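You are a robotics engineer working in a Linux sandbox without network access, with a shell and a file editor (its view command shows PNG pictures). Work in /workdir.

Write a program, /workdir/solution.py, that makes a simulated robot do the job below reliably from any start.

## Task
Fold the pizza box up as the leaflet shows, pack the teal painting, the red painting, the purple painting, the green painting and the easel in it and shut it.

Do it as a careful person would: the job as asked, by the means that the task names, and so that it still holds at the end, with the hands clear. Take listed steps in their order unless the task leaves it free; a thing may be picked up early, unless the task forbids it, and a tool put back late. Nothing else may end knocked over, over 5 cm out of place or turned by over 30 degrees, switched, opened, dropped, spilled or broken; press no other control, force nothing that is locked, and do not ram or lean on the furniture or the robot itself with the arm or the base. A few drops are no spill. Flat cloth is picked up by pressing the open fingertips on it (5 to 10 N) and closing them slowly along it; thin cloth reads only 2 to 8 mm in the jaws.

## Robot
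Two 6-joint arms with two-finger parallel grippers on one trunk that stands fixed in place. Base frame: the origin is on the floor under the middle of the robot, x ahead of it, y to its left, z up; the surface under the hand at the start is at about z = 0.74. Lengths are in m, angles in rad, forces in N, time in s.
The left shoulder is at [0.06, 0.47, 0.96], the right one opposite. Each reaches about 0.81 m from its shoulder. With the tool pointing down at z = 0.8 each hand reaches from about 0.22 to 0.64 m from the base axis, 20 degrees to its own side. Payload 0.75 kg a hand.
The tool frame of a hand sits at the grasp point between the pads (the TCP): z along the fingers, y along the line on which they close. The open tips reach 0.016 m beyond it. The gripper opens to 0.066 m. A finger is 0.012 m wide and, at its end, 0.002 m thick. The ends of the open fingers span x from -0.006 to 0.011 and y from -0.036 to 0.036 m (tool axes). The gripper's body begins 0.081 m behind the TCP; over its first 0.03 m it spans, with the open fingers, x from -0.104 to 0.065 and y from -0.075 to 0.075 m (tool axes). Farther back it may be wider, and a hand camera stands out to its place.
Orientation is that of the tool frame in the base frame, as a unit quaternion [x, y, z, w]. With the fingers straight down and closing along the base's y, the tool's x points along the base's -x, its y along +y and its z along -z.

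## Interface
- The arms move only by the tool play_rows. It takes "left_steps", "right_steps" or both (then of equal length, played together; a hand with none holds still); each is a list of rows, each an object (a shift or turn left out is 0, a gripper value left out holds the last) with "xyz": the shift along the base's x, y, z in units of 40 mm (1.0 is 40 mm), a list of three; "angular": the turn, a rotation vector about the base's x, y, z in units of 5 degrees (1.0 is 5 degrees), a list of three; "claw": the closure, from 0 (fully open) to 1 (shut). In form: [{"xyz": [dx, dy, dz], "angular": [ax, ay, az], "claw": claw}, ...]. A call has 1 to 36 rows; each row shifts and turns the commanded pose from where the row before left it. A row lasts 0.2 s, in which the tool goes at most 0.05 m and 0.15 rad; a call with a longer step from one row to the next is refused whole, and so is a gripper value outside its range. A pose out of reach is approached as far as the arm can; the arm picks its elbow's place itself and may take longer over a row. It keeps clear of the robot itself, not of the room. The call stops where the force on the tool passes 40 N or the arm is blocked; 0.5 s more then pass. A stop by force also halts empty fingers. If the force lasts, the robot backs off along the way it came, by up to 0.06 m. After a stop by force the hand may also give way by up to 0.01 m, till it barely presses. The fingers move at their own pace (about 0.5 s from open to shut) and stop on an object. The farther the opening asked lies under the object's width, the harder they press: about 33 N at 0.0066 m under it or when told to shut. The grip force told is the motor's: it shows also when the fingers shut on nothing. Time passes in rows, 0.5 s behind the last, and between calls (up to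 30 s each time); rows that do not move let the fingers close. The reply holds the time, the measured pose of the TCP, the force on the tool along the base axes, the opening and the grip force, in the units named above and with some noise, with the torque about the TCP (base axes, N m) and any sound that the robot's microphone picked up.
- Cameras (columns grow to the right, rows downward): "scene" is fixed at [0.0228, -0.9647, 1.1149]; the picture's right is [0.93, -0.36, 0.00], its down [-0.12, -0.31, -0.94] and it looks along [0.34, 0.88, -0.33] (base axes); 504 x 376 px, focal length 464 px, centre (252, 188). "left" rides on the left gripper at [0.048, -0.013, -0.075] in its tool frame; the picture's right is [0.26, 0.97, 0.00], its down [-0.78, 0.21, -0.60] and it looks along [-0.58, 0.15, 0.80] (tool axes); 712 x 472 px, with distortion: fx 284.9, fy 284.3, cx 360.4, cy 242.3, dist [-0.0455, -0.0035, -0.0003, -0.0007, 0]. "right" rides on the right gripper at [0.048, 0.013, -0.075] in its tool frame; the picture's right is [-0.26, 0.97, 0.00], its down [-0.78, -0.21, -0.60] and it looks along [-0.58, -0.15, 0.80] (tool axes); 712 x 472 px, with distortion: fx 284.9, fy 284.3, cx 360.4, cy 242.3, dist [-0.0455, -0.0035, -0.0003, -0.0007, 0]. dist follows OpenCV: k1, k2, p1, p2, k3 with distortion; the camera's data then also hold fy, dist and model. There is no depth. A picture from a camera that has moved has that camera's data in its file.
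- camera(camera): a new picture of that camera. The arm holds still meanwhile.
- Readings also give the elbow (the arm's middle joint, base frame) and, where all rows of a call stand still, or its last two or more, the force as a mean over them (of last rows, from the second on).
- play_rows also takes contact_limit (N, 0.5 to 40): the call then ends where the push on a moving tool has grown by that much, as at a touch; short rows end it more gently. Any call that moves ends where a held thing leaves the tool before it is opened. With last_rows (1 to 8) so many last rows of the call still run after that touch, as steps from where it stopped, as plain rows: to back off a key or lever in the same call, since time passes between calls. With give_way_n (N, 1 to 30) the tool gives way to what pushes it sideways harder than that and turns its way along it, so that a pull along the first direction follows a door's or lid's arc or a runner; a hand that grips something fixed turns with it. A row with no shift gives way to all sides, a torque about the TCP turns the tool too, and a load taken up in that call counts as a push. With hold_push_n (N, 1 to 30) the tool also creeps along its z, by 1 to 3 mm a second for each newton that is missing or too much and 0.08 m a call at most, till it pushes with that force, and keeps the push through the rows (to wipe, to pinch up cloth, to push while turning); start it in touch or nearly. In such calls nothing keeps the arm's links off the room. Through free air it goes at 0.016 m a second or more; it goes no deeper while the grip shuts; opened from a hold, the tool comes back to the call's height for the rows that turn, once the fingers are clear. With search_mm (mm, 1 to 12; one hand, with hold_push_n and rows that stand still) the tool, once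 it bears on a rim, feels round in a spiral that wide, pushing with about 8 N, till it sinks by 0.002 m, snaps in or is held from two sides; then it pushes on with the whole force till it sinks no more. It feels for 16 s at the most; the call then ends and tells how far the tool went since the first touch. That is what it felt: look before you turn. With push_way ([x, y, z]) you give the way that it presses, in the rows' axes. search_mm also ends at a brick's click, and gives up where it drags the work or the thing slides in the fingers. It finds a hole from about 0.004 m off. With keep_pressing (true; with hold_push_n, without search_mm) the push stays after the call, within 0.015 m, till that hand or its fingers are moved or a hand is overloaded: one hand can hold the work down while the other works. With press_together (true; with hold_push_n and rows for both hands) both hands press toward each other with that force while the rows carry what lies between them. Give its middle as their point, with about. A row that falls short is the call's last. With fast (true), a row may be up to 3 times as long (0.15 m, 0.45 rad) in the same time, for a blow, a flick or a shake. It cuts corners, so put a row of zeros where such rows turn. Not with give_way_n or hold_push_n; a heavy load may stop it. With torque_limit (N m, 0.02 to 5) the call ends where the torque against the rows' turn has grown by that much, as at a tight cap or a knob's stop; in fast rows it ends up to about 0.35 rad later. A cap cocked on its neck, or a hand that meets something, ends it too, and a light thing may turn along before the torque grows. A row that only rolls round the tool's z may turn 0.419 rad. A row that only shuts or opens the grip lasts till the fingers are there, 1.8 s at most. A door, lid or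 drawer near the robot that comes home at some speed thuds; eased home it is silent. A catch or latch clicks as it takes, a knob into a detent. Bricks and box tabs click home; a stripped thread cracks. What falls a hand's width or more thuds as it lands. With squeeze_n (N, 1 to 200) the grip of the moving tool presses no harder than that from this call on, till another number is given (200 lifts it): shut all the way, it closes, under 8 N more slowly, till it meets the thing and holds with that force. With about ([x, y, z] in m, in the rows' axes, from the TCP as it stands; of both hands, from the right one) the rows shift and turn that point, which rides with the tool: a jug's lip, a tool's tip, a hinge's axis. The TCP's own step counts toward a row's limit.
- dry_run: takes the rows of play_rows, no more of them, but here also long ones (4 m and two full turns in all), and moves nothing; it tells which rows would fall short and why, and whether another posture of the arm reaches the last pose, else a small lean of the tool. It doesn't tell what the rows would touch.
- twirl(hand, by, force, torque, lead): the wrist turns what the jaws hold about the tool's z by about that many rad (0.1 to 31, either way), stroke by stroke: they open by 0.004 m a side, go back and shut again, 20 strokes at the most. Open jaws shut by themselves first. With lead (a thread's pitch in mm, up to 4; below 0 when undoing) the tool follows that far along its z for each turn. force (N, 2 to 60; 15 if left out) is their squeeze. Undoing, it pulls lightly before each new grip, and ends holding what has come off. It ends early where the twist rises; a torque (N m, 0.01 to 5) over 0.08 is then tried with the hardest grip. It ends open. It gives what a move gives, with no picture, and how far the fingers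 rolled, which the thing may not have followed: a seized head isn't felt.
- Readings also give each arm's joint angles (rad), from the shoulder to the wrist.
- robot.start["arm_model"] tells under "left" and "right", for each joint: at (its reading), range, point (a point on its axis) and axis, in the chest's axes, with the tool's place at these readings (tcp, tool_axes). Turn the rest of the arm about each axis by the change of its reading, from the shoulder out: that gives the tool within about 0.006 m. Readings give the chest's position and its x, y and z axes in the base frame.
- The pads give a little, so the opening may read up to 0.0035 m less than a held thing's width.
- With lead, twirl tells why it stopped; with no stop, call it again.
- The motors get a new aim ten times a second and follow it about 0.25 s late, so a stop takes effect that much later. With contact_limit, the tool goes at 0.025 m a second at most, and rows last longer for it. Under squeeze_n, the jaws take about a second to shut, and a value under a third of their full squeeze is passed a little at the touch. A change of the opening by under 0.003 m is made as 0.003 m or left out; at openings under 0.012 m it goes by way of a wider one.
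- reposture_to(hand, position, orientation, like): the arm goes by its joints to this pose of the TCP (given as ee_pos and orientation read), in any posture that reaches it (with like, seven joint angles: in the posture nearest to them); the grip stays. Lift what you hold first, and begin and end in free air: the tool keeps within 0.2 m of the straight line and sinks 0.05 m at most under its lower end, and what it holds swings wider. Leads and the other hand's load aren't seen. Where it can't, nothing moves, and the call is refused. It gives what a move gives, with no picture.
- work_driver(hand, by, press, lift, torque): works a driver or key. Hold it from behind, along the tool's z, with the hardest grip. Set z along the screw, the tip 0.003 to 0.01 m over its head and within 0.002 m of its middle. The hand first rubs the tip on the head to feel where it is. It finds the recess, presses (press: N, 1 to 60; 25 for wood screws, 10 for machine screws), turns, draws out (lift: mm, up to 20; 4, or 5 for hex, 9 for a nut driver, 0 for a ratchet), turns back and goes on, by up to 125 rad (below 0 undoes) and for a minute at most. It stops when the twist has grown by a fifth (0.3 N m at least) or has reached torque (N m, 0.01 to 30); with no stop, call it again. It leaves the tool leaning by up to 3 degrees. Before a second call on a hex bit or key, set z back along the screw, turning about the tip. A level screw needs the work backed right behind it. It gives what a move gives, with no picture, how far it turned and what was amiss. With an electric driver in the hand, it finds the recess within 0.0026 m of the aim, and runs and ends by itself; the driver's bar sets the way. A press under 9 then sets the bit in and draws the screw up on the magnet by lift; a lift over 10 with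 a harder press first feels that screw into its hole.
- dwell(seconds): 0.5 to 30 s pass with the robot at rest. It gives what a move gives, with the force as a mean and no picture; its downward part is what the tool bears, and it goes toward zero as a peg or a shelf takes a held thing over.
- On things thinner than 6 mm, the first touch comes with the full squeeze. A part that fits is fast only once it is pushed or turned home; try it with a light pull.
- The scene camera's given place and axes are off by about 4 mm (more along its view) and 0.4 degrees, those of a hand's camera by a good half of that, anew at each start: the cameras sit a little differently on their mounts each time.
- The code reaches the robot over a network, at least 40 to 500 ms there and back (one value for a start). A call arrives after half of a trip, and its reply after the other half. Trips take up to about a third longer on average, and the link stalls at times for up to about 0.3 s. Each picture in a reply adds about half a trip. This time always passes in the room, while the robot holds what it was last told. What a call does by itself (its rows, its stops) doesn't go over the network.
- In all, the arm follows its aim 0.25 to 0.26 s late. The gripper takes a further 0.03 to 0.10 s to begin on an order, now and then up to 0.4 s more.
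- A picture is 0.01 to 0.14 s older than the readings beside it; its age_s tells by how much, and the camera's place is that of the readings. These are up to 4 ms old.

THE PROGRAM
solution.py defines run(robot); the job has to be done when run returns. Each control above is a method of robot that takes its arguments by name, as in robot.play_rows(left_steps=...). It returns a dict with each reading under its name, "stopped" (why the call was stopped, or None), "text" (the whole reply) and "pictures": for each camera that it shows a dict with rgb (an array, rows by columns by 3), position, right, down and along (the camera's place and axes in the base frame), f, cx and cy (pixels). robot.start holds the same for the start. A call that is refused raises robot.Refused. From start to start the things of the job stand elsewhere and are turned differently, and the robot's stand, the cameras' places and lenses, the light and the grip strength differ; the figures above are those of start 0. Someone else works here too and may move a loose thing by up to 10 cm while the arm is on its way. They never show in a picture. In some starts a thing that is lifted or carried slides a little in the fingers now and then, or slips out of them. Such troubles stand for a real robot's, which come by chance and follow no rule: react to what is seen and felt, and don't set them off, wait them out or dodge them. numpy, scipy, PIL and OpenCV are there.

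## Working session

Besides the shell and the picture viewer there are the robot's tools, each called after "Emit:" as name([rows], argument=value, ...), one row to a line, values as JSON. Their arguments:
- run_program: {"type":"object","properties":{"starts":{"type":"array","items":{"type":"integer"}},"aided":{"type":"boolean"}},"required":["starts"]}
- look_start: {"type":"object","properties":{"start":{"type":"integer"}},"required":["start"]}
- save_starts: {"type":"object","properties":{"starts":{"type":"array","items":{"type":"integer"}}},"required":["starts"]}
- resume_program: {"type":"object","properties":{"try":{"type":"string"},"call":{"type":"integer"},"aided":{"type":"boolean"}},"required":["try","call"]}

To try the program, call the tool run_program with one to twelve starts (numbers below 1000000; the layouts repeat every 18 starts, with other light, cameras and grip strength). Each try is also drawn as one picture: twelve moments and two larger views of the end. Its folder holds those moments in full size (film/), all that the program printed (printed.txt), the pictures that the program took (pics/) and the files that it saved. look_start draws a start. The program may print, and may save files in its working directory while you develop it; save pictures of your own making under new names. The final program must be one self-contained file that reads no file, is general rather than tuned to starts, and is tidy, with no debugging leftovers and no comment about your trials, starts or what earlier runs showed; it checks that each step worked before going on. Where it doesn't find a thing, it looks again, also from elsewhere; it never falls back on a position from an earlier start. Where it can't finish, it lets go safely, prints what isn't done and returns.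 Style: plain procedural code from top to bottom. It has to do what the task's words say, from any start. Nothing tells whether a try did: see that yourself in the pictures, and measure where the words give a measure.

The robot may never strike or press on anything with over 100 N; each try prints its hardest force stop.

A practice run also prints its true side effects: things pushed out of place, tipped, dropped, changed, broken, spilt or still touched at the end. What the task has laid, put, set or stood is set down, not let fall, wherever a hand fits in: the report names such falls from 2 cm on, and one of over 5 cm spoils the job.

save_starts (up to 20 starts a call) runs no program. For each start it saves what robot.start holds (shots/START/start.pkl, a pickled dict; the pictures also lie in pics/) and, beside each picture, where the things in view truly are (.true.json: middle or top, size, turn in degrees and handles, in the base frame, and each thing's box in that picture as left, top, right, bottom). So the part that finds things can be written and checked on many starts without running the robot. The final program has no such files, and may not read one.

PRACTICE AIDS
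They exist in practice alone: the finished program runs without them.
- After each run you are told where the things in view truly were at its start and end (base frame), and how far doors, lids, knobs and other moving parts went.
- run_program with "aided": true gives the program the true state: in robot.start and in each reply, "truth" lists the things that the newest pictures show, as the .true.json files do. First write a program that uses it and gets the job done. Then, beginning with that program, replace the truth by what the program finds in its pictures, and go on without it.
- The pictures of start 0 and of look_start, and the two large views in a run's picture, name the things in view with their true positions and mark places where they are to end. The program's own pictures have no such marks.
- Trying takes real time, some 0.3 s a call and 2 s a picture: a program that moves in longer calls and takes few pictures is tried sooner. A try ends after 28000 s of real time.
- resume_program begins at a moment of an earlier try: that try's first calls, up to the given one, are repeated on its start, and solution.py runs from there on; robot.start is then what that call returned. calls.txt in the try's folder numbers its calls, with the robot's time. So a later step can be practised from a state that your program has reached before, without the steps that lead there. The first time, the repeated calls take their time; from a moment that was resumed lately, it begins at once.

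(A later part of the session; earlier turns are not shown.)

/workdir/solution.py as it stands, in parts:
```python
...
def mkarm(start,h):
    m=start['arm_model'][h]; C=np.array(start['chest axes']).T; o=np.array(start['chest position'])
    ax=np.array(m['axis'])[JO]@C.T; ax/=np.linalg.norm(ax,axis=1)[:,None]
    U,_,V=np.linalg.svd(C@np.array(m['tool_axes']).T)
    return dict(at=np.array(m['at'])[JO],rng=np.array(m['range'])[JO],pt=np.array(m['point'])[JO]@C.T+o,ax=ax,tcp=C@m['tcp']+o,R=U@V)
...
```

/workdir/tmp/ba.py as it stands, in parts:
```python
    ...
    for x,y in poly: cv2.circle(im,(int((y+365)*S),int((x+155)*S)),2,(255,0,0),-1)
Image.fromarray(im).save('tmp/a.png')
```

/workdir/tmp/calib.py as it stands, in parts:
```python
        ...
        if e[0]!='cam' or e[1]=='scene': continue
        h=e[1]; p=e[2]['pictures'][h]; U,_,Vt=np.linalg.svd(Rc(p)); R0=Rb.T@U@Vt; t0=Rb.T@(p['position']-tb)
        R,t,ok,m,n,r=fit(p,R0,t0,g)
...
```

```bash
cd /workdir; mkdir -p src; cat > src/a_core.py <<'E'
"""Fold a pizza box from its flat blank, pack four paintings and an easel in it, and shut it."""
from types import SimpleNamespace

import cv2
import numpy as np
from scipy.ndimage import map_coordinates
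from scipy.optimize import least_squares
from scipy.spatial.transform import Rotation

HANDS = ("left", "right")
JOINTS = [0, 1, 3, 4, 5, 6]     # the third of the seven listed joints is a dummy
TABLE = 0.74
TIP = 0.016                     # the fingertips lie this far beyond the TCP
JAW = 0.066
EX, EY, EZ = np.eye(3)
DOWN = np.diag([-1.0, 1.0, -1.0])


class Failed(Exception):
    """A step could not be done."""


# ---------------------------------------------------------------- rotations

def turn(axis, angle):
    """Rotation matrix about a unit axis (angle in rad)."""
    x, y, z = axis
    c, s = np.cos(angle), np.sin(angle)
    k = 1 - c
    return np.array([[c + x * x * k, x * y * k - z * s, x * z * k + y * s],
                     [y * x * k + z * s, c + y * y * k, y * z * k - x * s],
                     [z * x * k - y * s, z * y * k + x * s, c + z * z * k]])


def deg(axis, angle):
    return turn(axis, np.radians(angle))


def from_vec(vec):
    angle = np.linalg.norm(vec)
    return turn(np.asarray(vec) / angle, angle) if angle > 1e-12 else np.eye(3)


def to_vec(rot):
    vec = 0.5 * np.array([rot[2, 1] - rot[1, 2], rot[0, 2] - rot[2, 0], rot[1, 0] - rot[0, 1]])
    sine, cosine = np.linalg.norm(vec), 0.5 * (np.trace(rot) - 1)
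    if cosine < -0.9:
        return Rotation.from_matrix(rot).as_rotvec()
    return vec * (np.arctan2(sine, cosine) / sine) if sine > 1e-12 else vec


def nearest_rotation(matrix):
    u, _, vt = np.linalg.svd(matrix)
    return u @ vt


def unit(vec):
    return np.asarray(vec, float) / np.linalg.norm(vec)


def mm(*values):
    return np.array(values, float) / 1000


# ---------------------------------------------------------------- arm model

# The tool rests short of its command: per joint by friction (against the last motion) and by sag.
# Parameters: command offset (6), friction (6), sag per N m (4), friction per N m (2).
LAG_GUESS = 1e-3 * np.array([0, 0, 0, 0, 0, 0, 2.4, 4, 8.3, 2.2, 3.6, 2.6, -2.1, -2.4, -11, -6, 1.25, -0.55])
LAG_SPREAD = 1e-3 * np.array([4, 4, 4, 10, 10, 10, 1, 2.5, 2.5, 1, 1.5, 1, 0.4, 0.6, 3, 2, 0.3, 0.3])
# The readings are off by joint zeros (6) and flex per N m (2); the camera by its mount (3 + 3).
FLAW_GUESS = np.r_[np.zeros(6), -0.0008, -0.0014, np.zeros(6)]
FLAW_SPREAD = np.r_[0.01, 0.015, 0.015, 0.04, 0.04, 0.05, 0.0006, 0.001, [0.002] * 3, [0.004] * 3]


def make_arm(start, hand):
    model = start["arm_model"][hand]
    chest, origin = np.array(start["chest axes"]).T, np.array(start["chest position"])
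    axes = np.array(model["axis"])[JOINTS] @ chest.T
    arm = SimpleNamespace(
        hand=hand, at=np.array(model["at"])[JOINTS], limits=np.array(model["range"])[JOINTS],
        points=np.array(model["point"])[JOINTS] @ chest.T + origin,
        axes=axes / np.linalg.norm(axes, axis=1)[:, None], tcp=chest @ model["tcp"] + origin,
        tool=nearest_rotation(chest @ np.array(model["tool_axes"]).T),
        flaw=FLAW_GUESS.copy(), lag=LAG_GUESS.copy(), lag_cov=np.diag(LAG_SPREAD ** 2), side=np.zeros(6))
    read_arm(arm, start)
    arm.command = command_for(arm, arm.q)
    arm.claw = 1 - arm.opening / JAW
    return arm


def chain(arm, q):
    """TCP position and rotation, and each joint's point and axis, at these joint angles."""
    rot, shift, points, axes = np.eye(3), np.zeros(3), [], []
    for point, axis, angle in zip(arm.points, arm.axes, q - arm.at):
        points.append(rot @ point + shift)
        axes.append(rot @ axis)
        rot = rot @ turn(axis, angle)
        shift = points[-1] - rot @ point
    return rot @ arm.tcp + shift, rot @ arm.tool, np.array(points), np.array(axes)


def jacobian(pos, points, axes):
    return np.vstack([np.cross(axes, pos - points).T, axes.T])


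def solve_joints(arm, pos, rot, q):
    """Joint angles near q for a pose, and what is left of the pose error."""
    for _ in range(50):
        p, r, points, axes = chain(arm, q)
        error = np.r_[pos - p, to_vec(rot @ r.T)]
        if np.abs(error).max() < 2e-5:
            break
        jac = jacobian(p, points, axes)
        step = np.linalg.solve(jac.T @ jac + 1e-5 * np.eye(6), jac.T @ error)
        q = np.clip(q + step * min(1, 0.3 / np.abs(step).max()), *arm.limits.T)
    return q, np.abs(error).max()


def weight_torques(arm, q):
    pos, rot, points, axes = chain(arm, q)
    torques = np.zeros(6)
    for count, centre, mass in ((2, (points[1] + points[2]) / 2, 0.8), (3, (points[2] + points[4]) / 2, 0.9),
                                (6, pos - 0.13 * rot[:, 2], 1.0)):
        lever = centre - points[:count]
        torques[:count] += 9.81 * mass * (axes[:count, 1] * lever[:, 0] - axes[:count, 0] * lever[:, 1])
    return torques


def joint_error(flaw, torques):
    """True joint angles less the read ones."""
    return flaw[:6] + np.r_[0, flaw[6:8] * (torques[1:3] - [7.0, 4.0]), 0, 0, 0]


def read_arm(arm, reply):
    hand = arm.hand
    arm.read = np.array(reply[hand + "_ee_pos"]), Rotation.from_quat(reply[hand + "_orientation"]).as_matrix()
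    arm.q = solve_joints(arm, *arm.read, np.array(reply[hand + "_joint angles"])[JOINTS])[0]
    arm.opening = reply[hand + "_opening"]
    arm.force = np.array(reply[hand + "_ft_force"])


def true_joints(arm):
    return arm.q + joint_error(arm.flaw, weight_torques(arm, arm.q))


def true_pose(arm):
    return chain(arm, true_joints(arm))[:2]


def lag_terms(arm, q):
    """Matrix from the lag parameters to the command's lead over the pose (position, rotation)."""
    pos, rot, points, axes = chain(arm, q)
    jac, torques = jacobian(pos, points, axes), weight_torques(arm, q)
    offset = np.eye(6)
    offset[3:, 3:] = rot
    return pos, rot, np.hstack([offset, jac * arm.side, (jac * torques)[:, 1:5],
                                (jac * arm.side * np.abs(torques))[:, 1:3]])


def command_for(arm, q):
    pos, rot, terms = lag_terms(arm, q)
    lead = terms @ arm.lag
    return pos + lead[:3], from_vec(lead[3:]) @ rot


def learn_lag(arm):
    """Kalman update of the lag model from a move that ended in free air."""
    pos, rot, terms = lag_terms(arm, arm.q)
    lead = np.r_[arm.command[0] - pos, to_vec(arm.command[1] @ rot.T)]
    cov = arm.lag_cov + np.diag(np.r_[[0.0005] * 3, [0.001] * 3, np.zeros(12)] ** 2)
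    spread = terms @ cov @ terms.T + np.diag(np.r_[[0.0006] * 3, [0.0025] * 3] ** 2)
    surprise = lead - terms @ arm.lag
    if surprise @ np.linalg.solve(spread, surprise) > 60:
        cov = cov + np.diag(np.r_[surprise[:3], [np.linalg.norm(surprise[3:])] * 3, np.zeros(12)] ** 2)
        spread = terms @ cov @ terms.T + np.diag(np.r_[[0.0006] * 3, [0.0025] * 3] ** 2)
    gain = cov @ terms.T @ np.linalg.inv(spread)
    arm.lag = arm.lag + gain @ surprise
    arm.lag_cov = cov - gain @ terms @ cov


# ---------------------------------------------------------------- motion

def take_reply(job, reply):
    job.reply = reply
    for arm in job.arms.values():
        read_arm(arm, reply)
    return reply


def pose(pos, rot, opening=None, push=(0, 0, 0)):
    """A point of a path: true TCP pose, jaw opening, and how far the command lies beyond the pose."""
    return SimpleNamespace(pos=np.array(pos, float), rot=rot, opening=opening, push=np.array(push, float))


def commands_along(arm, path):
    """Commanded poses that make the true tool follow a path, with friction and sag allowed for."""
    q_true, anchor, commands = true_joints(arm), arm.q.copy(), []
    for point in path:
        q_true, miss = solve_joints(arm, point.pos, point.rot, q_true)
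        if miss > 0.003:
            raise Failed("the %s arm cannot reach %s" % (arm.hand, np.round(point.pos, 3)))
        q = q_true - joint_error(arm.flaw, weight_torques(arm, q_true))
        reverse = (q - anchor) * arm.side < -0.0015
        onward = ((q - anchor) * arm.side > 0) | ((arm.side == 0) & (np.abs(q - anchor) > 0.0015))
        arm.side = np.where(reverse | onward, np.sign(q - anchor), arm.side)
        anchor = np.where(reverse | onward, q, anchor)
        pos, rot = command_for(arm, q)
        commands.append((pos + point.push, rot, point.opening))
    return commands


def play(job, paths, free=True, **options):
    """Plays one path per hand, a row per point. free: the tools end touching nothing stiff."""
    count = max(len(path) for path in paths.values())
    commands = {hand: commands_along(job.arms[hand], path + path[-1:] * (count - len(path)))
                for hand, path in paths.items()}
    rows = {hand: [] for hand in paths}
    for index in range(count):
        steps = {}
        for hand in paths:
            arm, (pos, rot, opening) = job.arms[hand], commands[hand][index]
            claw = arm.claw if opening is None else float(np.clip(1 - opening / JAW, 0, 1))
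            steps[hand] = pos - arm.command[0], to_vec(rot @ arm.command[1].T), claw
            arm.command, arm.claw = (pos, rot), claw
        parts = 1 + int(max(max(np.linalg.norm(s) / 0.048, np.linalg.norm(t) / 0.145) for s, t, _ in steps.values()))
        for hand, (shift, spin, claw) in steps.items():
            rows[hand] += [{"xyz": (shift / 0.04 / parts).tolist(),
                            "angular": (np.degrees(spin) / 5 / parts).tolist(), "claw": claw}] * parts
    total = len(rows[next(iter(rows))])
    for first in range(0, total, 36):
        steps = {hand + "_steps": hand_rows[first:first + 36] for hand, hand_rows in rows.items()}
        reply = take_reply(job, job.robot.play_rows(**steps, **options))
        if reply["stopped"]:
            for hand in paths:
                arm = job.arms[hand]
                arm.side = np.zeros(6)
                arm.command, arm.claw = command_for(arm, arm.q), 1 - arm.opening / JAW
                arm.lag_cov[:6, :6] += np.diag(LAG_SPREAD[:6] ** 2)
            return False
    if free:
        for hand in paths:
            learn_lag(job.arms[hand])
    return True


def between(a, b, step, ease=False):
    """Points from a (left out) to b, at most step metres or 6 * step rad apart."""
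    spin = to_vec(b.rot @ a.rot.T)
    size = max(np.linalg.norm(b.pos - a.pos) / step, np.linalg.norm(spin) / min(6 * step, 0.13),
               np.linalg.norm(b.push - a.push) / step)
    jaws = a.opening is not None and b.opening is not None
    if jaws:
        size = max(size, abs(b.opening - a.opening) / (2 * step))
    shares = list(np.linspace(0, 1, int(size) + 2)[1:])
    if ease and size > 1:
        shares[-1:] = [1 - 0.4 * shares[0], 1 - 0.1 * shares[0], 1]
    return [pose(a.pos + t * (b.pos - a.pos), from_vec(t * spin) @ a.rot,
                 a.opening + t * (b.opening - a.opening) if jaws else b.opening, a.push + t * (b.push - a.push))
            for t in shares]


def path_through(job, hand, points, step, start=None):
    last, path = start or pose(*true_pose(job.arms[hand])), []
    for index, point in enumerate(points):
        path += between(last, point, step, ease=index == len(points) - 1 and step > 0.008)
        last = point
    return path


def move(job, hand, *points, step=0.025, free=True, start=None, **options):
    """Straight moves through the given points."""
    return play(job, {hand: path_through(job, hand, points, step, start)}, free, **options)


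def settle(job, hand, point, tolerance=0.0008):
    """Corrects what is left of the position error in free air."""
    for _ in range(3):
        if np.linalg.norm(true_pose(job.arms[hand])[0] - point.pos) < tolerance:
            break
        play(job, {hand: [point] * 2})


def swing(job, hand, point, like=None):
    """A long move through free air, straight in the joints so that the wrist never flips."""
    arm = job.arms[hand]
    q0 = true_joints(arm)
    q1, miss = solve_joints(arm, point.pos, point.rot, posture_for(arm, point.pos, point.rot) if like is None else like)
    if miss > 0.003:
        raise Failed("the %s arm cannot reach %s" % (hand, np.round(point.pos, 3)))
    count = 2 + int(max(np.abs(q1 - q0).max() / 0.11, np.linalg.norm(point.pos - chain(arm, q0)[0]) / 0.03))
    shares = list(np.linspace(0, 1, count + 1)[1:-1]) + [1 - 0.4 / count, 1 - 0.1 / count, 1]
    return play(job, {hand: [pose(*chain(arm, q0 + t * (q1 - q0))[:2], point.opening) for t in shares]})


def posture_for(arm, pos, rot):
    """A first guess of the joints for a pose: elbow up, wrist bent down."""
    wrist = pos - 0.2 * rot[:, 2] - arm.points[1]
    q = np.array([np.arctan2(wrist[1], wrist[0]) * arm.axes[0, 2], 0.4, 1.4, 0.0, 1.2, 0.0])
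    reached = chain(arm, q)[1]
    lean = np.cross(reached[:, 2], rot[:, 2])
    spin = to_vec(rot @ (from_vec(lean) @ reached).T)
    q[5] = np.clip(spin @ rot[:, 2] * np.sign(chain(arm, q)[3][5] @ reached[:, 2]), -3, 3)
    return q


def reachable(arm, point, margin=0.05):
    """Joints for a pose if the arm gets there well inside its limits and off its singular postures."""
    q, miss = solve_joints(arm, point.pos, point.rot, posture_for(arm, point.pos, point.rot))
    inside = np.all(q > arm.limits[:, 0] + margin) and np.all(q < arm.limits[:, 1] - margin)
    return q if miss < 0.001 and inside and q[2] > 0.5 and q[4] > 0.2 else None
E
cat > src/b_box.py <<'E'


# ---------------------------------------------------------------- the box

# Box frame: origin on the table under the middle of the floor, y toward the slotted front wall, z up.
# Each panel: parent, a point of its crease, the crease's axis, its outline in the flat blank (mm),
# and which edges of the outline are cut. "far" is +x, "near" is -x.
CARD = 0.003


def make_panels():
    def whole(half):
        return half + [(-x, y) for x, y in half[::-1]]

    panels = {
        "floor": (None, (0, 0), (1, 0), whole([(96.5, -91.5), (96.5, 91.5)]), ()),
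        "front": ("floor", (0, 91.5), (1, 0), whole([(98, 91.5), (98, 139.6)]), (0, 2)),
        "top": ("front", (0, 139.6), (1, 0), whole([(93.8, 139.6), (93.8, 146.3)]), (0, 2)),
        "inner": ("top", (0, 146.3), (1, 0), whole([(93.8, 146.3), (91.1, 192.6), (70, 192.6), (69, 195.6),
                                                    (36, 195.6), (35, 192.6)]), tuple(range(11))),
        "back": ("floor", (0, -91.5), (-1, 0), whole([(96.5, -139.6), (96.5, -91.5)]), (0, 2)),
        "lid": ("back", (0, -139.6), (-1, 0), whole([(93.3, -313.6), (93.3, -139.6)]), ()),
        "flap": ("lid", (0, -313.6), (-1, 0), whole([(76, -354.3), (87.8, -313.6)]), (0, 2, 3))}
    for sign, name in ((1, "far"), (-1, "near")):
        for part, parent, point, axis, outline, cut in (
                ("side", "floor", (96.5, 0), (0, -sign), [(96.5, -88.2), (144.7, -88.2), (144.7, 88.2), (96.5, 88.2)], (1,)),
                ("front ear", name + " side", (0, 88.2), (1, 0),
                 [(99.1, 88.2), (142.8, 88.2), (142.8, 128.3), (132.9, 148.2), (99.1, 148.2)], (1, 2, 3, 4)),
                ("back ear", name + " side", (0, -88.2), (-1, 0),
                 [(99.4, -88.2), (142.9, -88.2), (142.9, -124.2), (133, -144), (99.4, -144)], (1, 2, 3, 4)),
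                ("wing", "lid", (93.3, 0), (0, -sign), [(93.3, -306.9), (132.5, -291.7), (132.5, -190.3), (120, -166.9),
                                                        (110, -154.5), (101, -148.6), (93.3, -146.6)], (0, 1, 2, 3, 4, 5))):
            panels[name + " " + part] = (parent, (sign * point[0], point[1]), axis,
                                         [(sign * x, y) for x, y in outline], cut)
    made = {}
    for name, (parent, point, axis, outline, cut) in panels.items():
        outline = np.array(outline, float) / 1000
        along = np.roll(outline, -1, axis=0) - outline
        sense = np.sign(np.sum(outline[:, 0] * along[:, 1] - outline[:, 1] * along[:, 0]))
        outward = sense * np.c_[along[:, 1], -along[:, 0]] / np.linalg.norm(along, axis=1)[:, None]
        made[name] = SimpleNamespace(parent=parent, pivot=np.r_[mm(*point), CARD / 2], axis=np.r_[axis, 0.0],
                                     outline=outline, outward=outward, cut=cut)
    return made


PANELS = make_panels()
CREASES = [name for name in PANELS if name != "floor"]


def box_frame(place):
    """Rotation and origin of the box frame for a place (x, y, yaw)."""
    return turn(EZ, place[2]), np.r_[place[:2], TABLE]


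def panel_frames(place, folds):
    """For each panel the rotation and shift that take flat-blank points to the base frame (folds in degrees)."""
    frames = {"floor": box_frame(place)}
    for name in CREASES:
        panel = PANELS[name]
        rot, shift = frames[panel.parent]
        folded = rot @ deg(panel.axis, folds[name])
        frames[name] = folded, shift + (rot - folded) @ panel.pivot
    return frames


def edge_samples(name, edges, spacing):
    """Points along edges of a panel's outline, and the outward direction at each."""
    panel, points, outward = PANELS[name], [np.zeros((0, 2))], [np.zeros((0, 2))]
    for index in edges:
        a, b = panel.outline[index], panel.outline[(index + 1) % len(panel.outline)]
        count = int(np.linalg.norm(b - a) / spacing)
        if count >= 2:
            points.append(a + (np.arange(count)[:, None] + 1) / (count + 1) * (b - a))
            outward.append(np.tile(panel.outward[index], (count, 1)))
    return np.vstack(points), np.vstack(outward)


def blank_outline():
    """Samples of the flat blank's outer outline (the narrow slits left out)."""
    parts = [edge_samples(name, panel.cut[:-1] if "ear" in name else panel.cut, 0.004)
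             for name, panel in PANELS.items() if name not in ("front", "top", "back")]
    return np.vstack([part[0] for part in parts]), np.vstack([part[1] for part in parts])


# ---------------------------------------------------------------- pictures

def project(view, points, rot=None, pos=None):
    """Pixels of base-frame points, and whether each lies within the lens's field."""
    local = (points - (view.pos if pos is None else pos)) @ (view.rot if rot is None else rot)
    depth = np.maximum(local[..., 2], 1e-4)
    x, y = local[..., 0] / depth, local[..., 1] / depth
    k1, k2, p1, p2, k3 = view.dist
    r2 = np.minimum(x * x + y * y, 3.6)
    gain = 1 + r2 * (k1 + r2 * (k2 + r2 * k3))
    u = (x * gain + 2 * p1 * x * y + p2 * (r2 + 2 * x * x)) * view.lens[0, 0] + view.lens[0, 2]
    v = (y * gain + p1 * (r2 + 2 * y * y) + 2 * p2 * x * y) * view.lens[1, 1] + view.lens[1, 2]
    height, width = view.rgb.shape[:2]
    seen = (local[..., 2] > 0.01) & (r2 < 3.5) & (u > 0) & (v > 0) & (u < width - 1) & (v < height - 1)
    return np.stack([u, v], axis=-1), seen


def sample(image, pixels, outside=np.nan):
    return map_coordinates(image, [pixels[..., 1], pixels[..., 0]], order=1, cval=outside)


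def camera_pose(arm, view, flaw):
    """Where a hand's camera truly was, for given flaws of the arm."""
    pos, rot = chain(arm, view.q + joint_error(flaw, view.torques))[:2]
    return rot @ from_vec(flaw[11:14]) @ view.mount[0], pos + rot @ (view.mount[1] + flaw[8:11])


def make_view(job, camera, picture):
    rgb = np.asarray(picture["rgb"])[..., :3]
    smooth = cv2.GaussianBlur(rgb.astype(np.float32), (0, 0), 0.7)
    total = smooth.sum(axis=2)
    view = SimpleNamespace(
        camera=camera, rgb=rgb, smooth=smooth, light=total / 3, warmth=(smooth[..., 0] - smooth[..., 2]) / (total + 30),
        lens=np.array([[picture["f"], 0, picture["cx"]], [0, picture.get("fy", picture["f"]), picture["cy"]], [0, 0, 1]]),
        dist=np.array(picture.get("dist", [0] * 5), float), pos=np.array(picture["position"], float),
        rot=nearest_rotation(np.array([picture["right"], picture["down"], picture["along"]], float).T))
    black = (view.light < 75) & (view.warmth < 0.06)
    view.hidden = cv2.dilate(cv2.morphologyEx(black.astype(np.uint8), cv2.MORPH_OPEN, np.ones((5, 5))),
                             np.ones((5, 5))).astype(np.float32)
    if camera in job.arms:
        arm = job.arms[camera]
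        view.q, view.torques = arm.q.copy(), weight_torques(arm, arm.q)
        view.mount = arm.read[1].T @ view.rot, arm.read[1].T @ (view.pos - arm.read[0])
        view.rot, view.pos = camera_pose(arm, view, arm.flaw)
    return view


def look(job, camera):
    return make_view(job, camera, job.robot.camera(camera=camera)["pictures"][camera])


def top_down(view, image, xs, ys, height):
    """An image resampled on a level plane: rows along the base's x, columns along its y."""
    grid = np.stack([*np.meshgrid(xs, ys, indexing="ij"), np.full((len(xs), len(ys)), height)], axis=-1)
    pixels, seen = project(view, grid)
    pixels = pixels.astype(np.float32)
    seen &= cv2.remap(view.hidden, pixels[..., 0], pixels[..., 1], cv2.INTER_LINEAR) < 0.5
    return cv2.remap(image, pixels[..., 0], pixels[..., 1], cv2.INTER_LINEAR), seen


def search_blank(views):
    """Coarse place of the flat blank: its shape is matched against the brown areas on the table."""
    cell = 0.006
    xs, ys = np.arange(-0.25, 1.05, cell), np.arange(-1.1, 0.75, cell)
    votes = np.zeros((len(xs), len(ys)), np.float32)
    for view in views:
        warmth, seen = top_down(view, view.warmth, xs, ys, TABLE)
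        seen &= np.hypot(*np.meshgrid(xs - view.pos[0], ys - view.pos[1], indexing="ij")) < 0.55
        if seen.sum() > 500:
            low, high = np.percentile(warmth[seen], [10, 90])
            votes += seen * np.clip((warmth - (low + high) / 2) / 0.03, -1, 1)
    votes, best = np.clip(votes, -1, 1), (-np.inf, None)
    for yaw in np.radians(np.arange(-180, 180, 5)):
        shape = np.zeros((141, 141), np.uint8)
        for panel in PANELS.values():
            corners = panel.outline @ turn(EZ, yaw)[:2, :2].T / cell + 70
            cv2.fillPoly(shape, [np.round(corners[:, ::-1]).astype(np.int32)], 1)
        template = 2.0 * shape - cv2.dilate(shape, np.ones((11, 11)))
        score = cv2.matchTemplate(votes, template.astype(np.float32), cv2.TM_CCORR)
        row, column = np.unravel_index(score.argmax(), score.shape)
        if score.max() > best[0]:
            best = score.max(), np.array([xs[row + 70], ys[column + 70], yaw])
    return best[1]


def find_edges(view, pixels, normals, reach):
    """Along each normal, the offset of the strongest step from card to table, and whether there is one."""
    offsets = np.arange(-reach - 2, reach + 2.01, 0.5)
    line = pixels[:, None] + offsets[None, :, None] * normals[:, None]
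    profile = np.where(sample(view.hidden, line, 1) > 0, np.nan, sample(view.warmth, line))
    drop, offsets = np.nan_to_num(profile[:, :-4] - profile[:, 4:]), offsets[2:-2]
    peak = np.clip((drop * (1 - 0.3 * np.abs(offsets) / reach)).argmax(axis=1), 1, len(offsets) - 2)
    before, at, after = (drop[np.arange(len(peak)), peak + shift] for shift in (-1, 0, 1))
    fine = 0.5 * np.clip(0.5 * (before - after) / np.minimum(before - 2 * at + after, -1e-9), -1, 1)
    return offsets[peak] + fine, (at > 0.025) & (before > 0) & (after > 0)


def edge_normals(view, points, along, outward, rot=None, pos=None):
    """Pixels of edge points, unit normals of the edges in the picture (outward), and which are in view."""
    pixels, seen = project(view, points, rot, pos)
    tangent = project(view, points + 0.001 * along, rot, pos)[0] - pixels
    normals = np.c_[tangent[:, 1], -tangent[:, 0]] / (np.linalg.norm(tangent, axis=1)[:, None] + 1e-9)
    facing = ((project(view, points + 0.001 * outward, rot, pos)[0] - pixels) * normals).sum(axis=1)
    return pixels, normals * np.where(facing < 0, -1, 1)[:, None], seen


def register_blank(view, place, reaches, nudge=(0, 0, 0)):
    """Fits the camera's pose to the flat blank's outline; returns the matched edges and their share."""
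    flat, flat_out = blank_outline()
    box_rot, box_pos = box_frame(place)
    outward = np.c_[flat_out, np.zeros(len(flat))] @ box_rot.T
    rot, pos = from_vec(nudge) @ view.rot, view.pos
    for reach in reaches:
        facing = ((pos - box_pos - np.c_[flat, np.zeros(len(flat))] @ box_rot.T) * outward).sum(axis=1) > 0
        local = np.c_[flat, np.where(facing, 0, CARD)]
        points = local @ box_rot.T + box_pos
        pixels, normals, seen = edge_normals(view, points, np.cross(EZ, outward), outward, rot, pos)
        seen &= sample(view.hidden, pixels, 1) == 0
        offsets, found = find_edges(view, pixels, normals, reach)
        found &= seen
        target = (pixels + offsets[:, None] * normals)[found]

        def misses(x):
            r, p = from_vec(x[:3]) @ rot, pos + x[3:]
            edges = ((project(view, points[found], r, p)[0] - target) * normals[found]).sum(axis=1)
            return np.r_[edges, (p - view.pos) * reach / 0.06, to_vec(r @ view.rot.T) * reach / 0.3]

        fit = least_squares(misses, np.zeros(6), loss="cauchy", f_scale=reach / 4, x_scale=[1, 1, 1, 0.3, 0.3, 0.3],
                            max_nfev=12)
        rot, pos = from_vec(fit.x[:3]) @ rot, pos + fit.x[3:]
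    good = np.abs(fit.fun[:-6]) < 1.0
    return SimpleNamespace(view=view, local=local[found][good], target=target[good], normals=normals[found][good],
                           count=good.sum(), share=good.sum() / max(seen.sum(), 1))


def match_blank(view, place, sure):
    """register_blank from several first guesses; None if the outline is not there."""
    best = register_blank(view, place, (12, 8, 5, 3) if sure else (40, 30, 20, 12, 8, 5, 3))
    for nudge in np.vstack([np.zeros(3), 0.07 * np.eye(3), -0.07 * np.eye(3)]):
        if best.share > 0.75:
            break
        other = register_blank(view, place, (40, 30, 20, 12, 8, 5, 3), nudge)
        best = other if other.count > best.count else best
    return best if best.share > 0.55 and best.count > 50 else None


def fit_flaws(job):
    """Joint zeros, flex and camera mounts of both arms, and the blank's places, from all matched outlines."""
    arms = [job.arms[hand] for hand in HANDS]
    first = np.r_[arms[0].flaw, arms[1].flaw, np.ravel(job.places)]

    def misses(x):
        flaws, rows = dict(zip(HANDS, x[:28].reshape(2, 14))), []
        for index, match in job.matches:
            view, (box_rot, box_pos) = match.view, box_frame(x[28:].reshape(-1, 3)[index])
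            rot, pos = camera_pose(job.arms[view.camera], view, flaws[view.camera])
            pixels = project(view, match.local @ box_rot.T + box_pos, rot, pos)[0]
            rows.append(((pixels - match.target) * match.normals).sum(axis=1) * np.sqrt(12 / match.count))
        return np.concatenate(rows + [(flaw - FLAW_GUESS) / FLAW_SPREAD for flaw in flaws.values()]
                              + [(x[28:] - first[28:]) / 0.1])

    x = least_squares(misses, first, x_scale=np.r_[FLAW_SPREAD, FLAW_SPREAD, [0.01] * (len(first) - 28)], max_nfev=10).x
    arms[0].flaw, arms[1].flaw = x[:14], x[14:28]
    job.places = list(x[28:].reshape(-1, 3))
    job.place = job.places[-1]
E
cat > src/dev.py <<'E'


# ---------------------------------------------------------------- dev helpers
import pickle, base64, time
np.set_printoptions(suppress=True, precision=1, linewidth=220)
NAMES = {"front wall": "front", "wall top": "top", "inner wall": "inner", "back wall": "back", "lid": "lid", "lid flap": "flap"}
for _a, _b in (("left", "far"), ("right", "near")):
    for _c, _d in (("side", "side"), ("front ear", "front ear"), ("back ear", "back ear"), ("lid wing", "wing")):
        NAMES[_a + " " + _c] = _b + " " + _d
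DEV = SimpleNamespace(calls=0, log=[], truth={}, fresh={}, views=[])

def note_truth(reply):
    if "truth" in reply:
        DEV.fresh = {t["name"]: t for t in reply["truth"]}
        DEV.truth.update(DEV.fresh)

def true_place():
    b = DEV.truth["pizza box"]
    return np.r_[b["centre"][:2], np.radians(b["yaw"] % 360 - 180)]

def true_folds():
    return {NAMES[n[10:]]: t["now"] for n, t in DEV.fresh.items() if "now" in t}

def tstr():
    if "pizza box" not in DEV.truth: return ""
    b = DEV.truth["pizza box"]
    sh = lambda n: "".join(w[0] for w in n.split()) if " " in n else n
    return "box %.0f %.0f %.0f yaw %.0f tilt %s | " % (*(np.array(b["centre"]) * 1e3), b["yaw"] % 360 - 180, b["tilt"]) + " ".join("%s=%.0f" % (sh(n), v) for n, v in sorted(true_folds().items()) if abs(v) > 0.5)

def wrap(robot):
    def mk(name):
        def call(**kw):
            r = getattr(robot, name)(**kw)
            DEV.calls += 1
            note_truth(r)
            if r.get("stopped"): print("  STOP", DEV.calls, r["stopped"][:150])
            for line in r["text"].split("\n"):
                if "sound" in line or "hear" in line or "short" in line: print("  TXT", DEV.calls, line[:200])
            DEV.log.append((DEV.calls, name, {k: v for k, v in r.items() if k not in ("pictures", "text")}))
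            return r
        return call
    note_truth(robot.start)
    return SimpleNamespace(start=robot.start, Refused=robot.Refused, **{n: mk(n) for n in ("play_rows", "camera", "dwell", "dry_run", "reposture_to")})

def checkpoint(job, name):
    d = {k: v for k, v in vars(job).items() if k not in ("robot", "reply", "matches")}
    pickle.dump((d, DEV.calls, DEV.truth), open("ck_%s.pkl" % name, "wb"))
    print("CHECKPOINT", name, "call", DEV.calls, "t %.0f" % job.reply["time_s"], tstr())

def restore(robot):
    d, DEV.calls, tr = pickle.loads(base64.b64decode(CK))
    DEV.truth = {**tr, **DEV.truth}
    job = SimpleNamespace(**d, robot=robot, matches=[])
    if "left_ee_pos" in robot.start: take_reply(job, robot.start)
    return job

def dump():
    pickle.dump(DEV.log, open("log.pkl", "wb"))
    pickle.dump(DEV.views, open("views.pkl", "wb"))

def tipbox(job, hand):
    p, r = true_pose(job.arms[hand]); R, t = box_frame(job.place)
    return R.T @ (p + TIP * r[:, 2] - t) * 1e3

def say(job, tag, hand="right"):
    a = job.arms[hand]
    print(DEV.calls, tag, "tip", tipbox(job, hand), "op %.1f" % (a.opening * 1e3), "F", box_frame(job.place)[0].T @ a.force, tstr())

_look = look
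def look(job, camera):
    v = _look(job, camera)
    DEV.views.append(dict(call=DEV.calls, camera=camera, rgb=v.rgb, lens=v.lens, dist=v.dist, pos=v.pos, rot=v.rot, truth=dict(DEV.truth), fresh=list(DEV.fresh),
                          place=getattr(job, "place", None), folds=dict(getattr(job, "folds", {})), hands={h: (*true_pose(a), a.opening) for h, a in job.arms.items()}))
    return v
E
cat > mk.sh <<'E'
#!/bin/bash
# usage: mk.sh exp.py [checkpoint.pkl]
cd /workdir
{ cat src/[a-c]_*.py; cat src/[e-y]_*.py 2>/dev/null; cat src/dev.py
if [ -n "$2" ]; then echo "CK = '$(base64 -w0 $2)'"; else echo "CK = None"; fi
cat $1; } > solution.py
python3 -m py_compile solution.py
E
chmod +x mk.sh
cat > src/c_survey.py <<'E'


# ---------------------------------------------------------------- finding the blank, calibrating

def make_job(robot):
    job = SimpleNamespace(robot=robot, reply=robot.start, arms={hand: make_arm(robot.start, hand) for hand in HANDS},
                          folds=dict.fromkeys(CREASES, 0.0), matches=[], places=[], place=None)
    return job


def in_box(job, *coordinates):
    """Base-frame point for box coordinates in mm."""
    rot, origin = box_frame(job.place)
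    return origin + rot @ mm(*coordinates)


def viewpoint(target, distance, heading, pitch, opening=0.0, roll=0.0):
    """A pose whose camera sees the target above the fingertips. The tool is turned by heading about the
    vertical; at pitch 0 it points down, above 0 it points toward where the camera looks."""
    rot = deg(EZ, heading) @ deg(EY, -pitch) @ deg(EX, roll) @ DOWN
    return pose(target - rot @ (distance * unit([-0.3, 0, 0.95]) + [0.048, 0, -0.075]), rot, opening)


def park(job, hand):
    side = 1 if hand == "left" else -1
    swing(job, hand, pose([0.33, side * 0.42, 1.02], DOWN))


def calibrate_from(job, hand, point):
    """Takes one picture of the flat blank for the calibration."""
    if reachable(job.arms[hand], point) is None:
        return False
    swing(job, hand, point)
    match = match_blank(look(job, hand), job.place, sure=sum(m.view.camera == hand for _, m in job.matches) >= 3)
    if match:
        job.matches.append((len(job.places) - 1, match))
        fit_flaws(job)
    return match is not None


def survey(job):
    """Finds the blank, and with it as the pattern finds how the right arm's readings are off."""
    park(job, "left")
    views = []
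    for x, y in ((0.36, -0.28), (0.36, -0.12), (0.36, -0.45), (0.44, -0.28)):
        swing(job, "right", pose([x, y, 1.0], deg(EY, 12) @ DOWN, 0.0))
        views.append(look(job, "right"))
        job.place = search_blank(views)
        match = match_blank(views[-1], job.place, sure=False)
        if match and match.count > 150:
            break
    else:
        raise Failed("the flat box was not found")
    job.places, job.matches = [job.place], [(0, match)]
    fit_flaws(job)
    good = 0
    for x, y, distance, heading, pitch, roll in (
            (0, -40, 0.30, 60, 0, 0), (0, 60, 0.24, 100, 15, 0), (0, 100, 0.22, 40, 10, 20), (0, 80, 0.22, 0, 25, 0),
            (0, 20, 0.24, -20, -15, -20), (0, -120, 0.24, -80, 10, 0), (0, -220, 0.22, -120, -10, 0),
            (0, -200, 0.24, -30, 10, 20), (0, 0, 0.26, 150, -15, 0)):
        good += calibrate_from(job, "right", viewpoint(in_box(job, x, y, 0), distance, heading, pitch, roll=roll))
    if good < 4:
        raise Failed("the flat box could not be measured")
E
cat > dev/x1.py <<'E'

def run(robot):
    job = make_job(wrap(robot)); t0=time.time()
    survey(job)
    print('place',job.place*1e3,true_place()*1e3,[ (m.count,round(m.share,2)) for _,m in job.matches],time.time()-t0)
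    print(np.degrees(job.arms['right'].flaw[:8])*10,job.arms['right'].flaw[8:]*1e3)
    park(job,'right')
    for x, y, distance, heading, pitch, roll in ((0,100,0.3,-60,10,0),(0,120,0.24,-100,20,0),(0,120,0.22,-20,10,-25),(0,130,0.22,-70,35,0),(0,150,0.24,-130,10,20),(0,150,0.22,20,0,-30)):
        print(calibrate_from(job,'left',viewpoint(in_box(job,x,y,0),distance,heading,pitch,roll=roll)))
    print(np.degrees(job.arms['left'].flaw[:8])*10,job.arms['left'].flaw[8:]*1e3)
    park(job,'left')
    checkpoint(job,'cal')
    rng=np.random.default_rng(0)
    swing(job,'right',pose([0.38,-0.2,0.86],DOWN))
    for k in range(12):
        pt=pose(np.array([0.38,-0.2,0.86])+rng.normal(size=3)*[0.03,0.003][k%2],from_vec(rng.normal(size=3)*0.2)@DOWN) if k%2==0 else pose(pt.pos+rng.normal(size=3)*0.003,pt.rot)
        move(job,'right',pt); e=true_pose(job.arms['right'])[0]-pt.pos; c=DEV.calls
        settle(job,'right',pt); print(e*1e3,(true_pose(job.arms['right'])[0]-pt.pos)*1e3,DEV.calls-c)
    # gripper portraits
    swing(job,'right',pose([0.36,-0.08,0.88],DOWN,0.066))
    swing(job,'left',viewpoint(np.array([0.36,-0.08,0.95]),0.27,-90,62,opening=0.066))
    for hd,op in((0,0.066),(90,0.066),(90,0.0),(180-20,0.0),(-90,0.03)):
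        swing(job,'right',pose([0.36,-0.08,0.88],deg(EZ,hd)@DOWN,op)); look(job,'left'); look(job,'right')
    dump()
E
./mk.sh dev/x1.py
```

```text
(no output)
```

Emit:
run_program(starts=[16], aided=true)

```text
start 16: the program ran to its end; ended at 172 s after 92 calls; force stops 0; side effects: none; picture: runs/007_start16/film.png
truly, at the start (base frame, m): pizza box middle [0.383, -0.211, 0.741], turned -171.0 degrees; teal painting middle [0.462, 0.14, 0.757], turned -74.0 degrees; pizza box inside top [0.384, -0.213, 0.743], turned -171.0 degrees; red painting middle [0.487, 0.054, 0.757], turned -73.0 degrees; purple painting middle [0.553, 0.167, 0.757], turned -75.0 degrees; green painting middle [0.579, 0.081, 0.757], turned -72.0 degrees; easel middle [0.657, 0.151, 0.758], turned -74.0 degrees; pizza box front wall middle [0.366, -0.097, 0.741], turned to -0.0 degrees (shut 90.0, open 0.0); pizza box wall top middle [0.362, -0.07, 0.741], turned to -0.0 degrees (shut 90.0, open 0.0); pizza box left side middle [0.503, -0.193, 0.741], turned to 0.0 degrees (shut 90.0, open 0.0); pizza box right side middle [0.264, -0.23, 0.741], turned to 0.0 degrees (shut 90.0, open 0.0); pizza box inner wall middle [0.358, -0.043, 0.741], turned to 0.0 degrees (shut 90.0, open 0.0); pizza box back wall middle [0.401, -0.326, 0.741], turned to -0.0 degrees (shut 90.0, open 0.0); pizza box left front ear middle [0.485, -0.077, 0.741], turned to -0.0 degrees (shut 90.0, open 0.0); pizza box right front ear middle [0.246, -0.114, 0.741], turned to -0.0 degrees (shut 90.0, open 0.0); pizza box left back ear middle [0.52, -0.307, 0.741], turned to 0.0 degrees (shut 90.0, open 0.0)
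truly, at the end (base frame, m): pizza box middle [0.383, -0.211, 0.741], turned -171.0 degrees; teal painting middle [0.462, 0.14, 0.757], turned -74.0 degrees; pizza box inside top [0.384, -0.213, 0.743], turned -171.0 degrees; red painting middle [0.487, 0.054, 0.757], turned -73.0 degrees; purple painting middle [0.553, 0.167, 0.757], turned -75.0 degrees; green painting middle [0.579, 0.081, 0.757], turned -72.0 degrees; easel middle [0.657, 0.151, 0.758], turned -74.0 degrees; pizza box wall top middle [0.362, -0.07, 0.741], turned to -0.0 degrees (shut 90.0, open 0.0); pizza box front wall middle [0.366, -0.097, 0.741], turned to -0.0 degrees (shut 90.0, open 0.0); pizza box inner wall middle [0.358, -0.043, 0.741], turned to 0.0 degrees (shut 90.0, open 0.0); pizza box right front ear middle [0.246, -0.114, 0.741], turned to -0.0 degrees (shut 90.0, open 0.0); pizza box left front ear middle [0.485, -0.077, 0.741], turned to -0.0 degrees (shut 90.0, open 0.0); pizza box right side middle [0.264, -0.23, 0.741], turned to 0.0 degrees (shut 90.0, open 0.0); pizza box left side middle [0.503, -0.193, 0.741], turned to 0.0 degrees (shut 90.0, open 0.0); pizza box back wall middle [0.401, -0.326, 0.741], turned to -0.0 degrees (shut 90.0, open 0.0); pizza box right back ear middle [0.282, -0.344, 0.741], turned to 0.0 degrees (shut 90.0, open 0.0)
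truly, parts that move: pizza box front wall turns from 90 (shut) to 0 (open) degrees: -0 at the start, -0 to -0 on the way, -0 at the end; pizza box wall top turns from 90 (shut) to 0 (open) degrees: -0 at the start, -0 to -0 on the way, -0 at the end; pizza box left side turns from 90 (shut) to 0 (open) degrees: 0 at the start, 0 to 0 on the way, 0 at the end; pizza box right side turns from 90 (shut) to 0 (open) degrees: 0 at the start, 0 to 0 on the way, 0 at the end; pizza box inner wall turns from 90 (shut) to 0 (open) degrees: 0 at the start, 0 to 0 on the way, 0 at the end; pizza box back wall turns from 90 (shut) to 0 (open) degrees: -0 at the start, -0 to -0 on the way, -0 at the end; pizza box left front ear turns from 90 (shut) to 0 (open) degrees: -0 at the start, -0 to -0 on the way, -0 at the end; pizza box right front ear turns from 90 (shut) to 0 (open) degrees: -0 at the start, -0 to -0 on the way, -0 at the end
place [ 377.7 -211.7  149.6] [ 383.  -211.   157.1] [(np.int64(186), np.float64(0.83)), (np.int64(101), np.float64(0.87)), (np.int64(71), np.float64(0.73)), (np.int64(63), np.float64(0.81)), (np.int64(96), np.float64(0.86)), (np.int64(133), np.float64(0.78)), (np.int64(84), np.float64(0.74)), (np.int64(70), np.float64(0.93)), (np.int64(117), np.float64(0.95)), (np.int64(116), np.float64(0.98))] 32.99424409866333
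[  0.    3.5  -2.9  -6.2  18.6 -26.3  -0.1  -0.8] [-0.8 -1.4 -2.2 -0.3 -2.1 -0. ]
True
True
True
True
True
True
[ 6.9  1.5 -4.3 -0.3 -8.3 -1.3 -0.1 -0.5] [ 1.4 -1.3  2.  -2.9  3.8  0.2]
CHECKPOINT cal call 36 t 91 box 383 -211 741 yaw 9 tilt 0 | 
[ 0.   1.2 -0.9] [ 0.8 -0.8  0.9] 3
[-0.1  0.3  1.7] [ 0.4 -0.6 -0.2] 3
[0.7 0.2 0.1] [0.7 0.2 0.1] 0
[0.9 0.1 0.1] [-0.1  0.5 -0.6] 1
[-0.5  1.1 -0.4] [ 0.1 -0.7 -0.3] 1
[-0.9 -0.7  0.7] [ 0.2  0.3 -0.1] 3
[-0.7  0.6  0.8] [-0.3  0.6  0.1] 1
[-0.7  0.6  0. ] [ 0.5 -0.3 -0.1] 2
[-0.2 -0.4 -0.7] [ 0.7 -0.3  0.1] 3
[-0.9 -0.   0.8] [ 0.  -0.   0.6] 3
[-0.7 -1.7 -1.8] [ 0.5 -0.6 -0. ] 2
[-1.3 -0.6  0.9] [1.  1.3 2.5] 3
```

```bash
cd /workdir; cat > tmp/port.py <<'E'
import sys,pickle,glob,numpy as np,cv2
from PIL import Image
exec(''.join(open(f).read() for f in sorted(glob.glob('src/[a-c]_*.py'))))
V=[v for v in pickle.load(open('runs/007_start16/views.pkl','rb'))[-10:] if v['camera']=='left']
ims=[]
for v in V[:4]:
    w=SimpleNamespace(**v); p,R,op=v['hands']['right']
    d=R.T@(p-w.pos); ax=1 if abs(d[0])>abs(d[1]) else 0
    S=2.5; z,a=np.meshgrid(np.arange(-200,30,1/S),np.arange(-120,100,1/S),indexing='ij')
    L=np.zeros(z.shape+(3,)); L[...,2]=z; L[...,ax]=a
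    if ax==0: L[...,1]=-np.sign(d[1])*op*500
    u,_=project(w,L/1e3@R.T+p); u=u.astype(np.float32); im=cv2.remap(w.rgb,u[...,0],u[...,1],cv2.INTER_CUBIC)
    im=(255*(im/255.)**0.6).astype(np.uint8)
    for k in range(-200,30,20): cv2.line(im,(0,int((k+200)*S)),(999,int((k+200)*S)),(0,120,255),1); cv2.putText(im,str(k),(0,int((k+200)*S)),0,.4,(255,0,0))
    for k in range(-120,100,20): cv2.line(im,(int((k+120)*S),0),(int((k+120)*S),999),(0,120,255),1); cv2.putText(im,str(k),(int((k+120)*S),570),0,.4,(255,0,0))
    cv2.putText(im,'xy'[ax]+' cam %s'%np.round(-d*1e3),(30,14),0,.5,(255,0,0)); ims.append(im)
Image.fromarray(np.hstack(ims)).save('tmp/a.png')
E
python3 tmp/port.py
```

```text
(no output)
```

View /workdir/tmp/a.png

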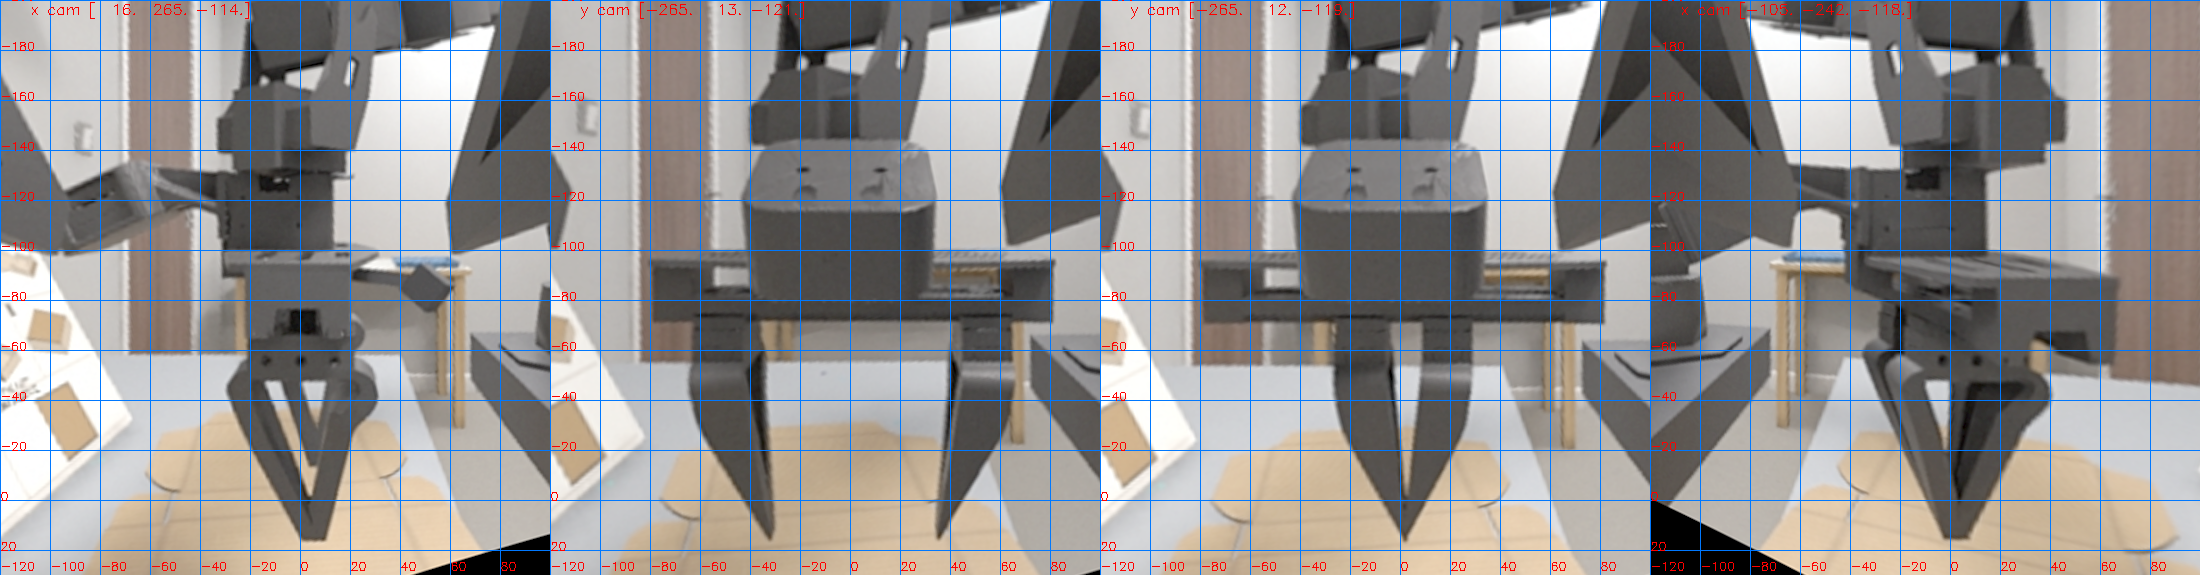

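```bash
cd /workdir; cat > src/e_fold.py <<'E'


# ---------------------------------------------------------------- folding

TIP_X = 0.004       # the middle of a fingertip along the tool's x


def crease_frame(job, name, along):
    """At a point of a crease (along: mm in the flat blank): the point on the card's inner face, the direction
    out toward the panel as if it were not folded, and the parent's inner normal."""
    panel = PANELS[name]
    rot, shift = panel_frames(job.place, job.folds)[panel.parent]
    point = panel.pivot + np.abs(panel.axis) * along / 1000 + [0, 0, CARD / 2]
    return rot @ point + shift, rot @ np.cross(EZ, panel.axis), rot[:, 2]


def across(out, up, lean, sign, pitch=0.0):
    """Tool rotation with the jaws closing along out (the tool's y times sign), the hand leaning inward by lean
    and along the crease by pitch."""
    rot = np.column_stack([np.cross(sign * out, -up), sign * out, -up])
    return deg(np.cross(out, up), lean) @ rot @ deg(EY, pitch)


def by_finger(point, rot, finger, opening, push=(0, 0, 0)):
    """The pose that puts the inner edge of a fingertip (finger: +1 or -1 along the tool's y) at a point."""
    return pose(point - rot @ [TIP_X, finger * opening / 2, TIP], rot, opening, push)
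E
cat > dev/x2.py <<'E'

def run(robot):
    job = restore(wrap(robot)); h='right'
    name='near side'
    c,out,up=crease_frame(job,name,0)
    sign=1
    A=c-0.004*out
    R=across(out,up,-3,sign); op=0.058
    print(reachable(job.arms[h],by_finger(A,R,-sign,op)))
    swing(job,h,by_finger(A+0.08*up,R,-sign,op)); look(job,h)
    p=by_finger(A+0.008*up,R,-sign,op); move(job,h,p); settle(job,h,p); say(job,'hover'); look(job,h)
    move(job,h,by_finger(A,R,-sign,op,-0.003*up),step=0.003,free=False); say(job,'down')
    p=by_finger(A,R,-sign,0.053,-0.003*up); p.opening=0
    play(job,{h:[p]*8},free=False,squeeze_n=4); say(job,'squeeze'); look(job,h)
    op=job.arms[h].opening
    for lean in (2,7,12,20,30,40):
        q=by_finger(A,across(out,up,lean,sign),-sign,op,-0.003*up); q.opening=0
        move(job,h,q,step=0.004,free=False,start=p); p=q; say(job,'lean %d'%lean)
    look(job,h); look(job,'scene')
    q=by_finger(A,p.rot,-sign,0.066,-0.003*up); move(job,h,q,step=0.004,free=False,start=p); say(job,'open')
    q=by_finger(A+0.03*up+0.01*out,p.rot,-sign,0.066); move(job,h,q,step=0.01); say(job,'up')
    job.robot.dwell(seconds=5); say(job,'wait')
    dump()
E
./mk.sh dev/x2.py runs/007_start16/ck_cal.pkl; sed -n 34,37p runs/007_start16/calls.txt
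```

```text
34 85.7 s play_rows
35 85.9 s camera
36 91.2 s play_rows
37 94.5 s play_rows
```

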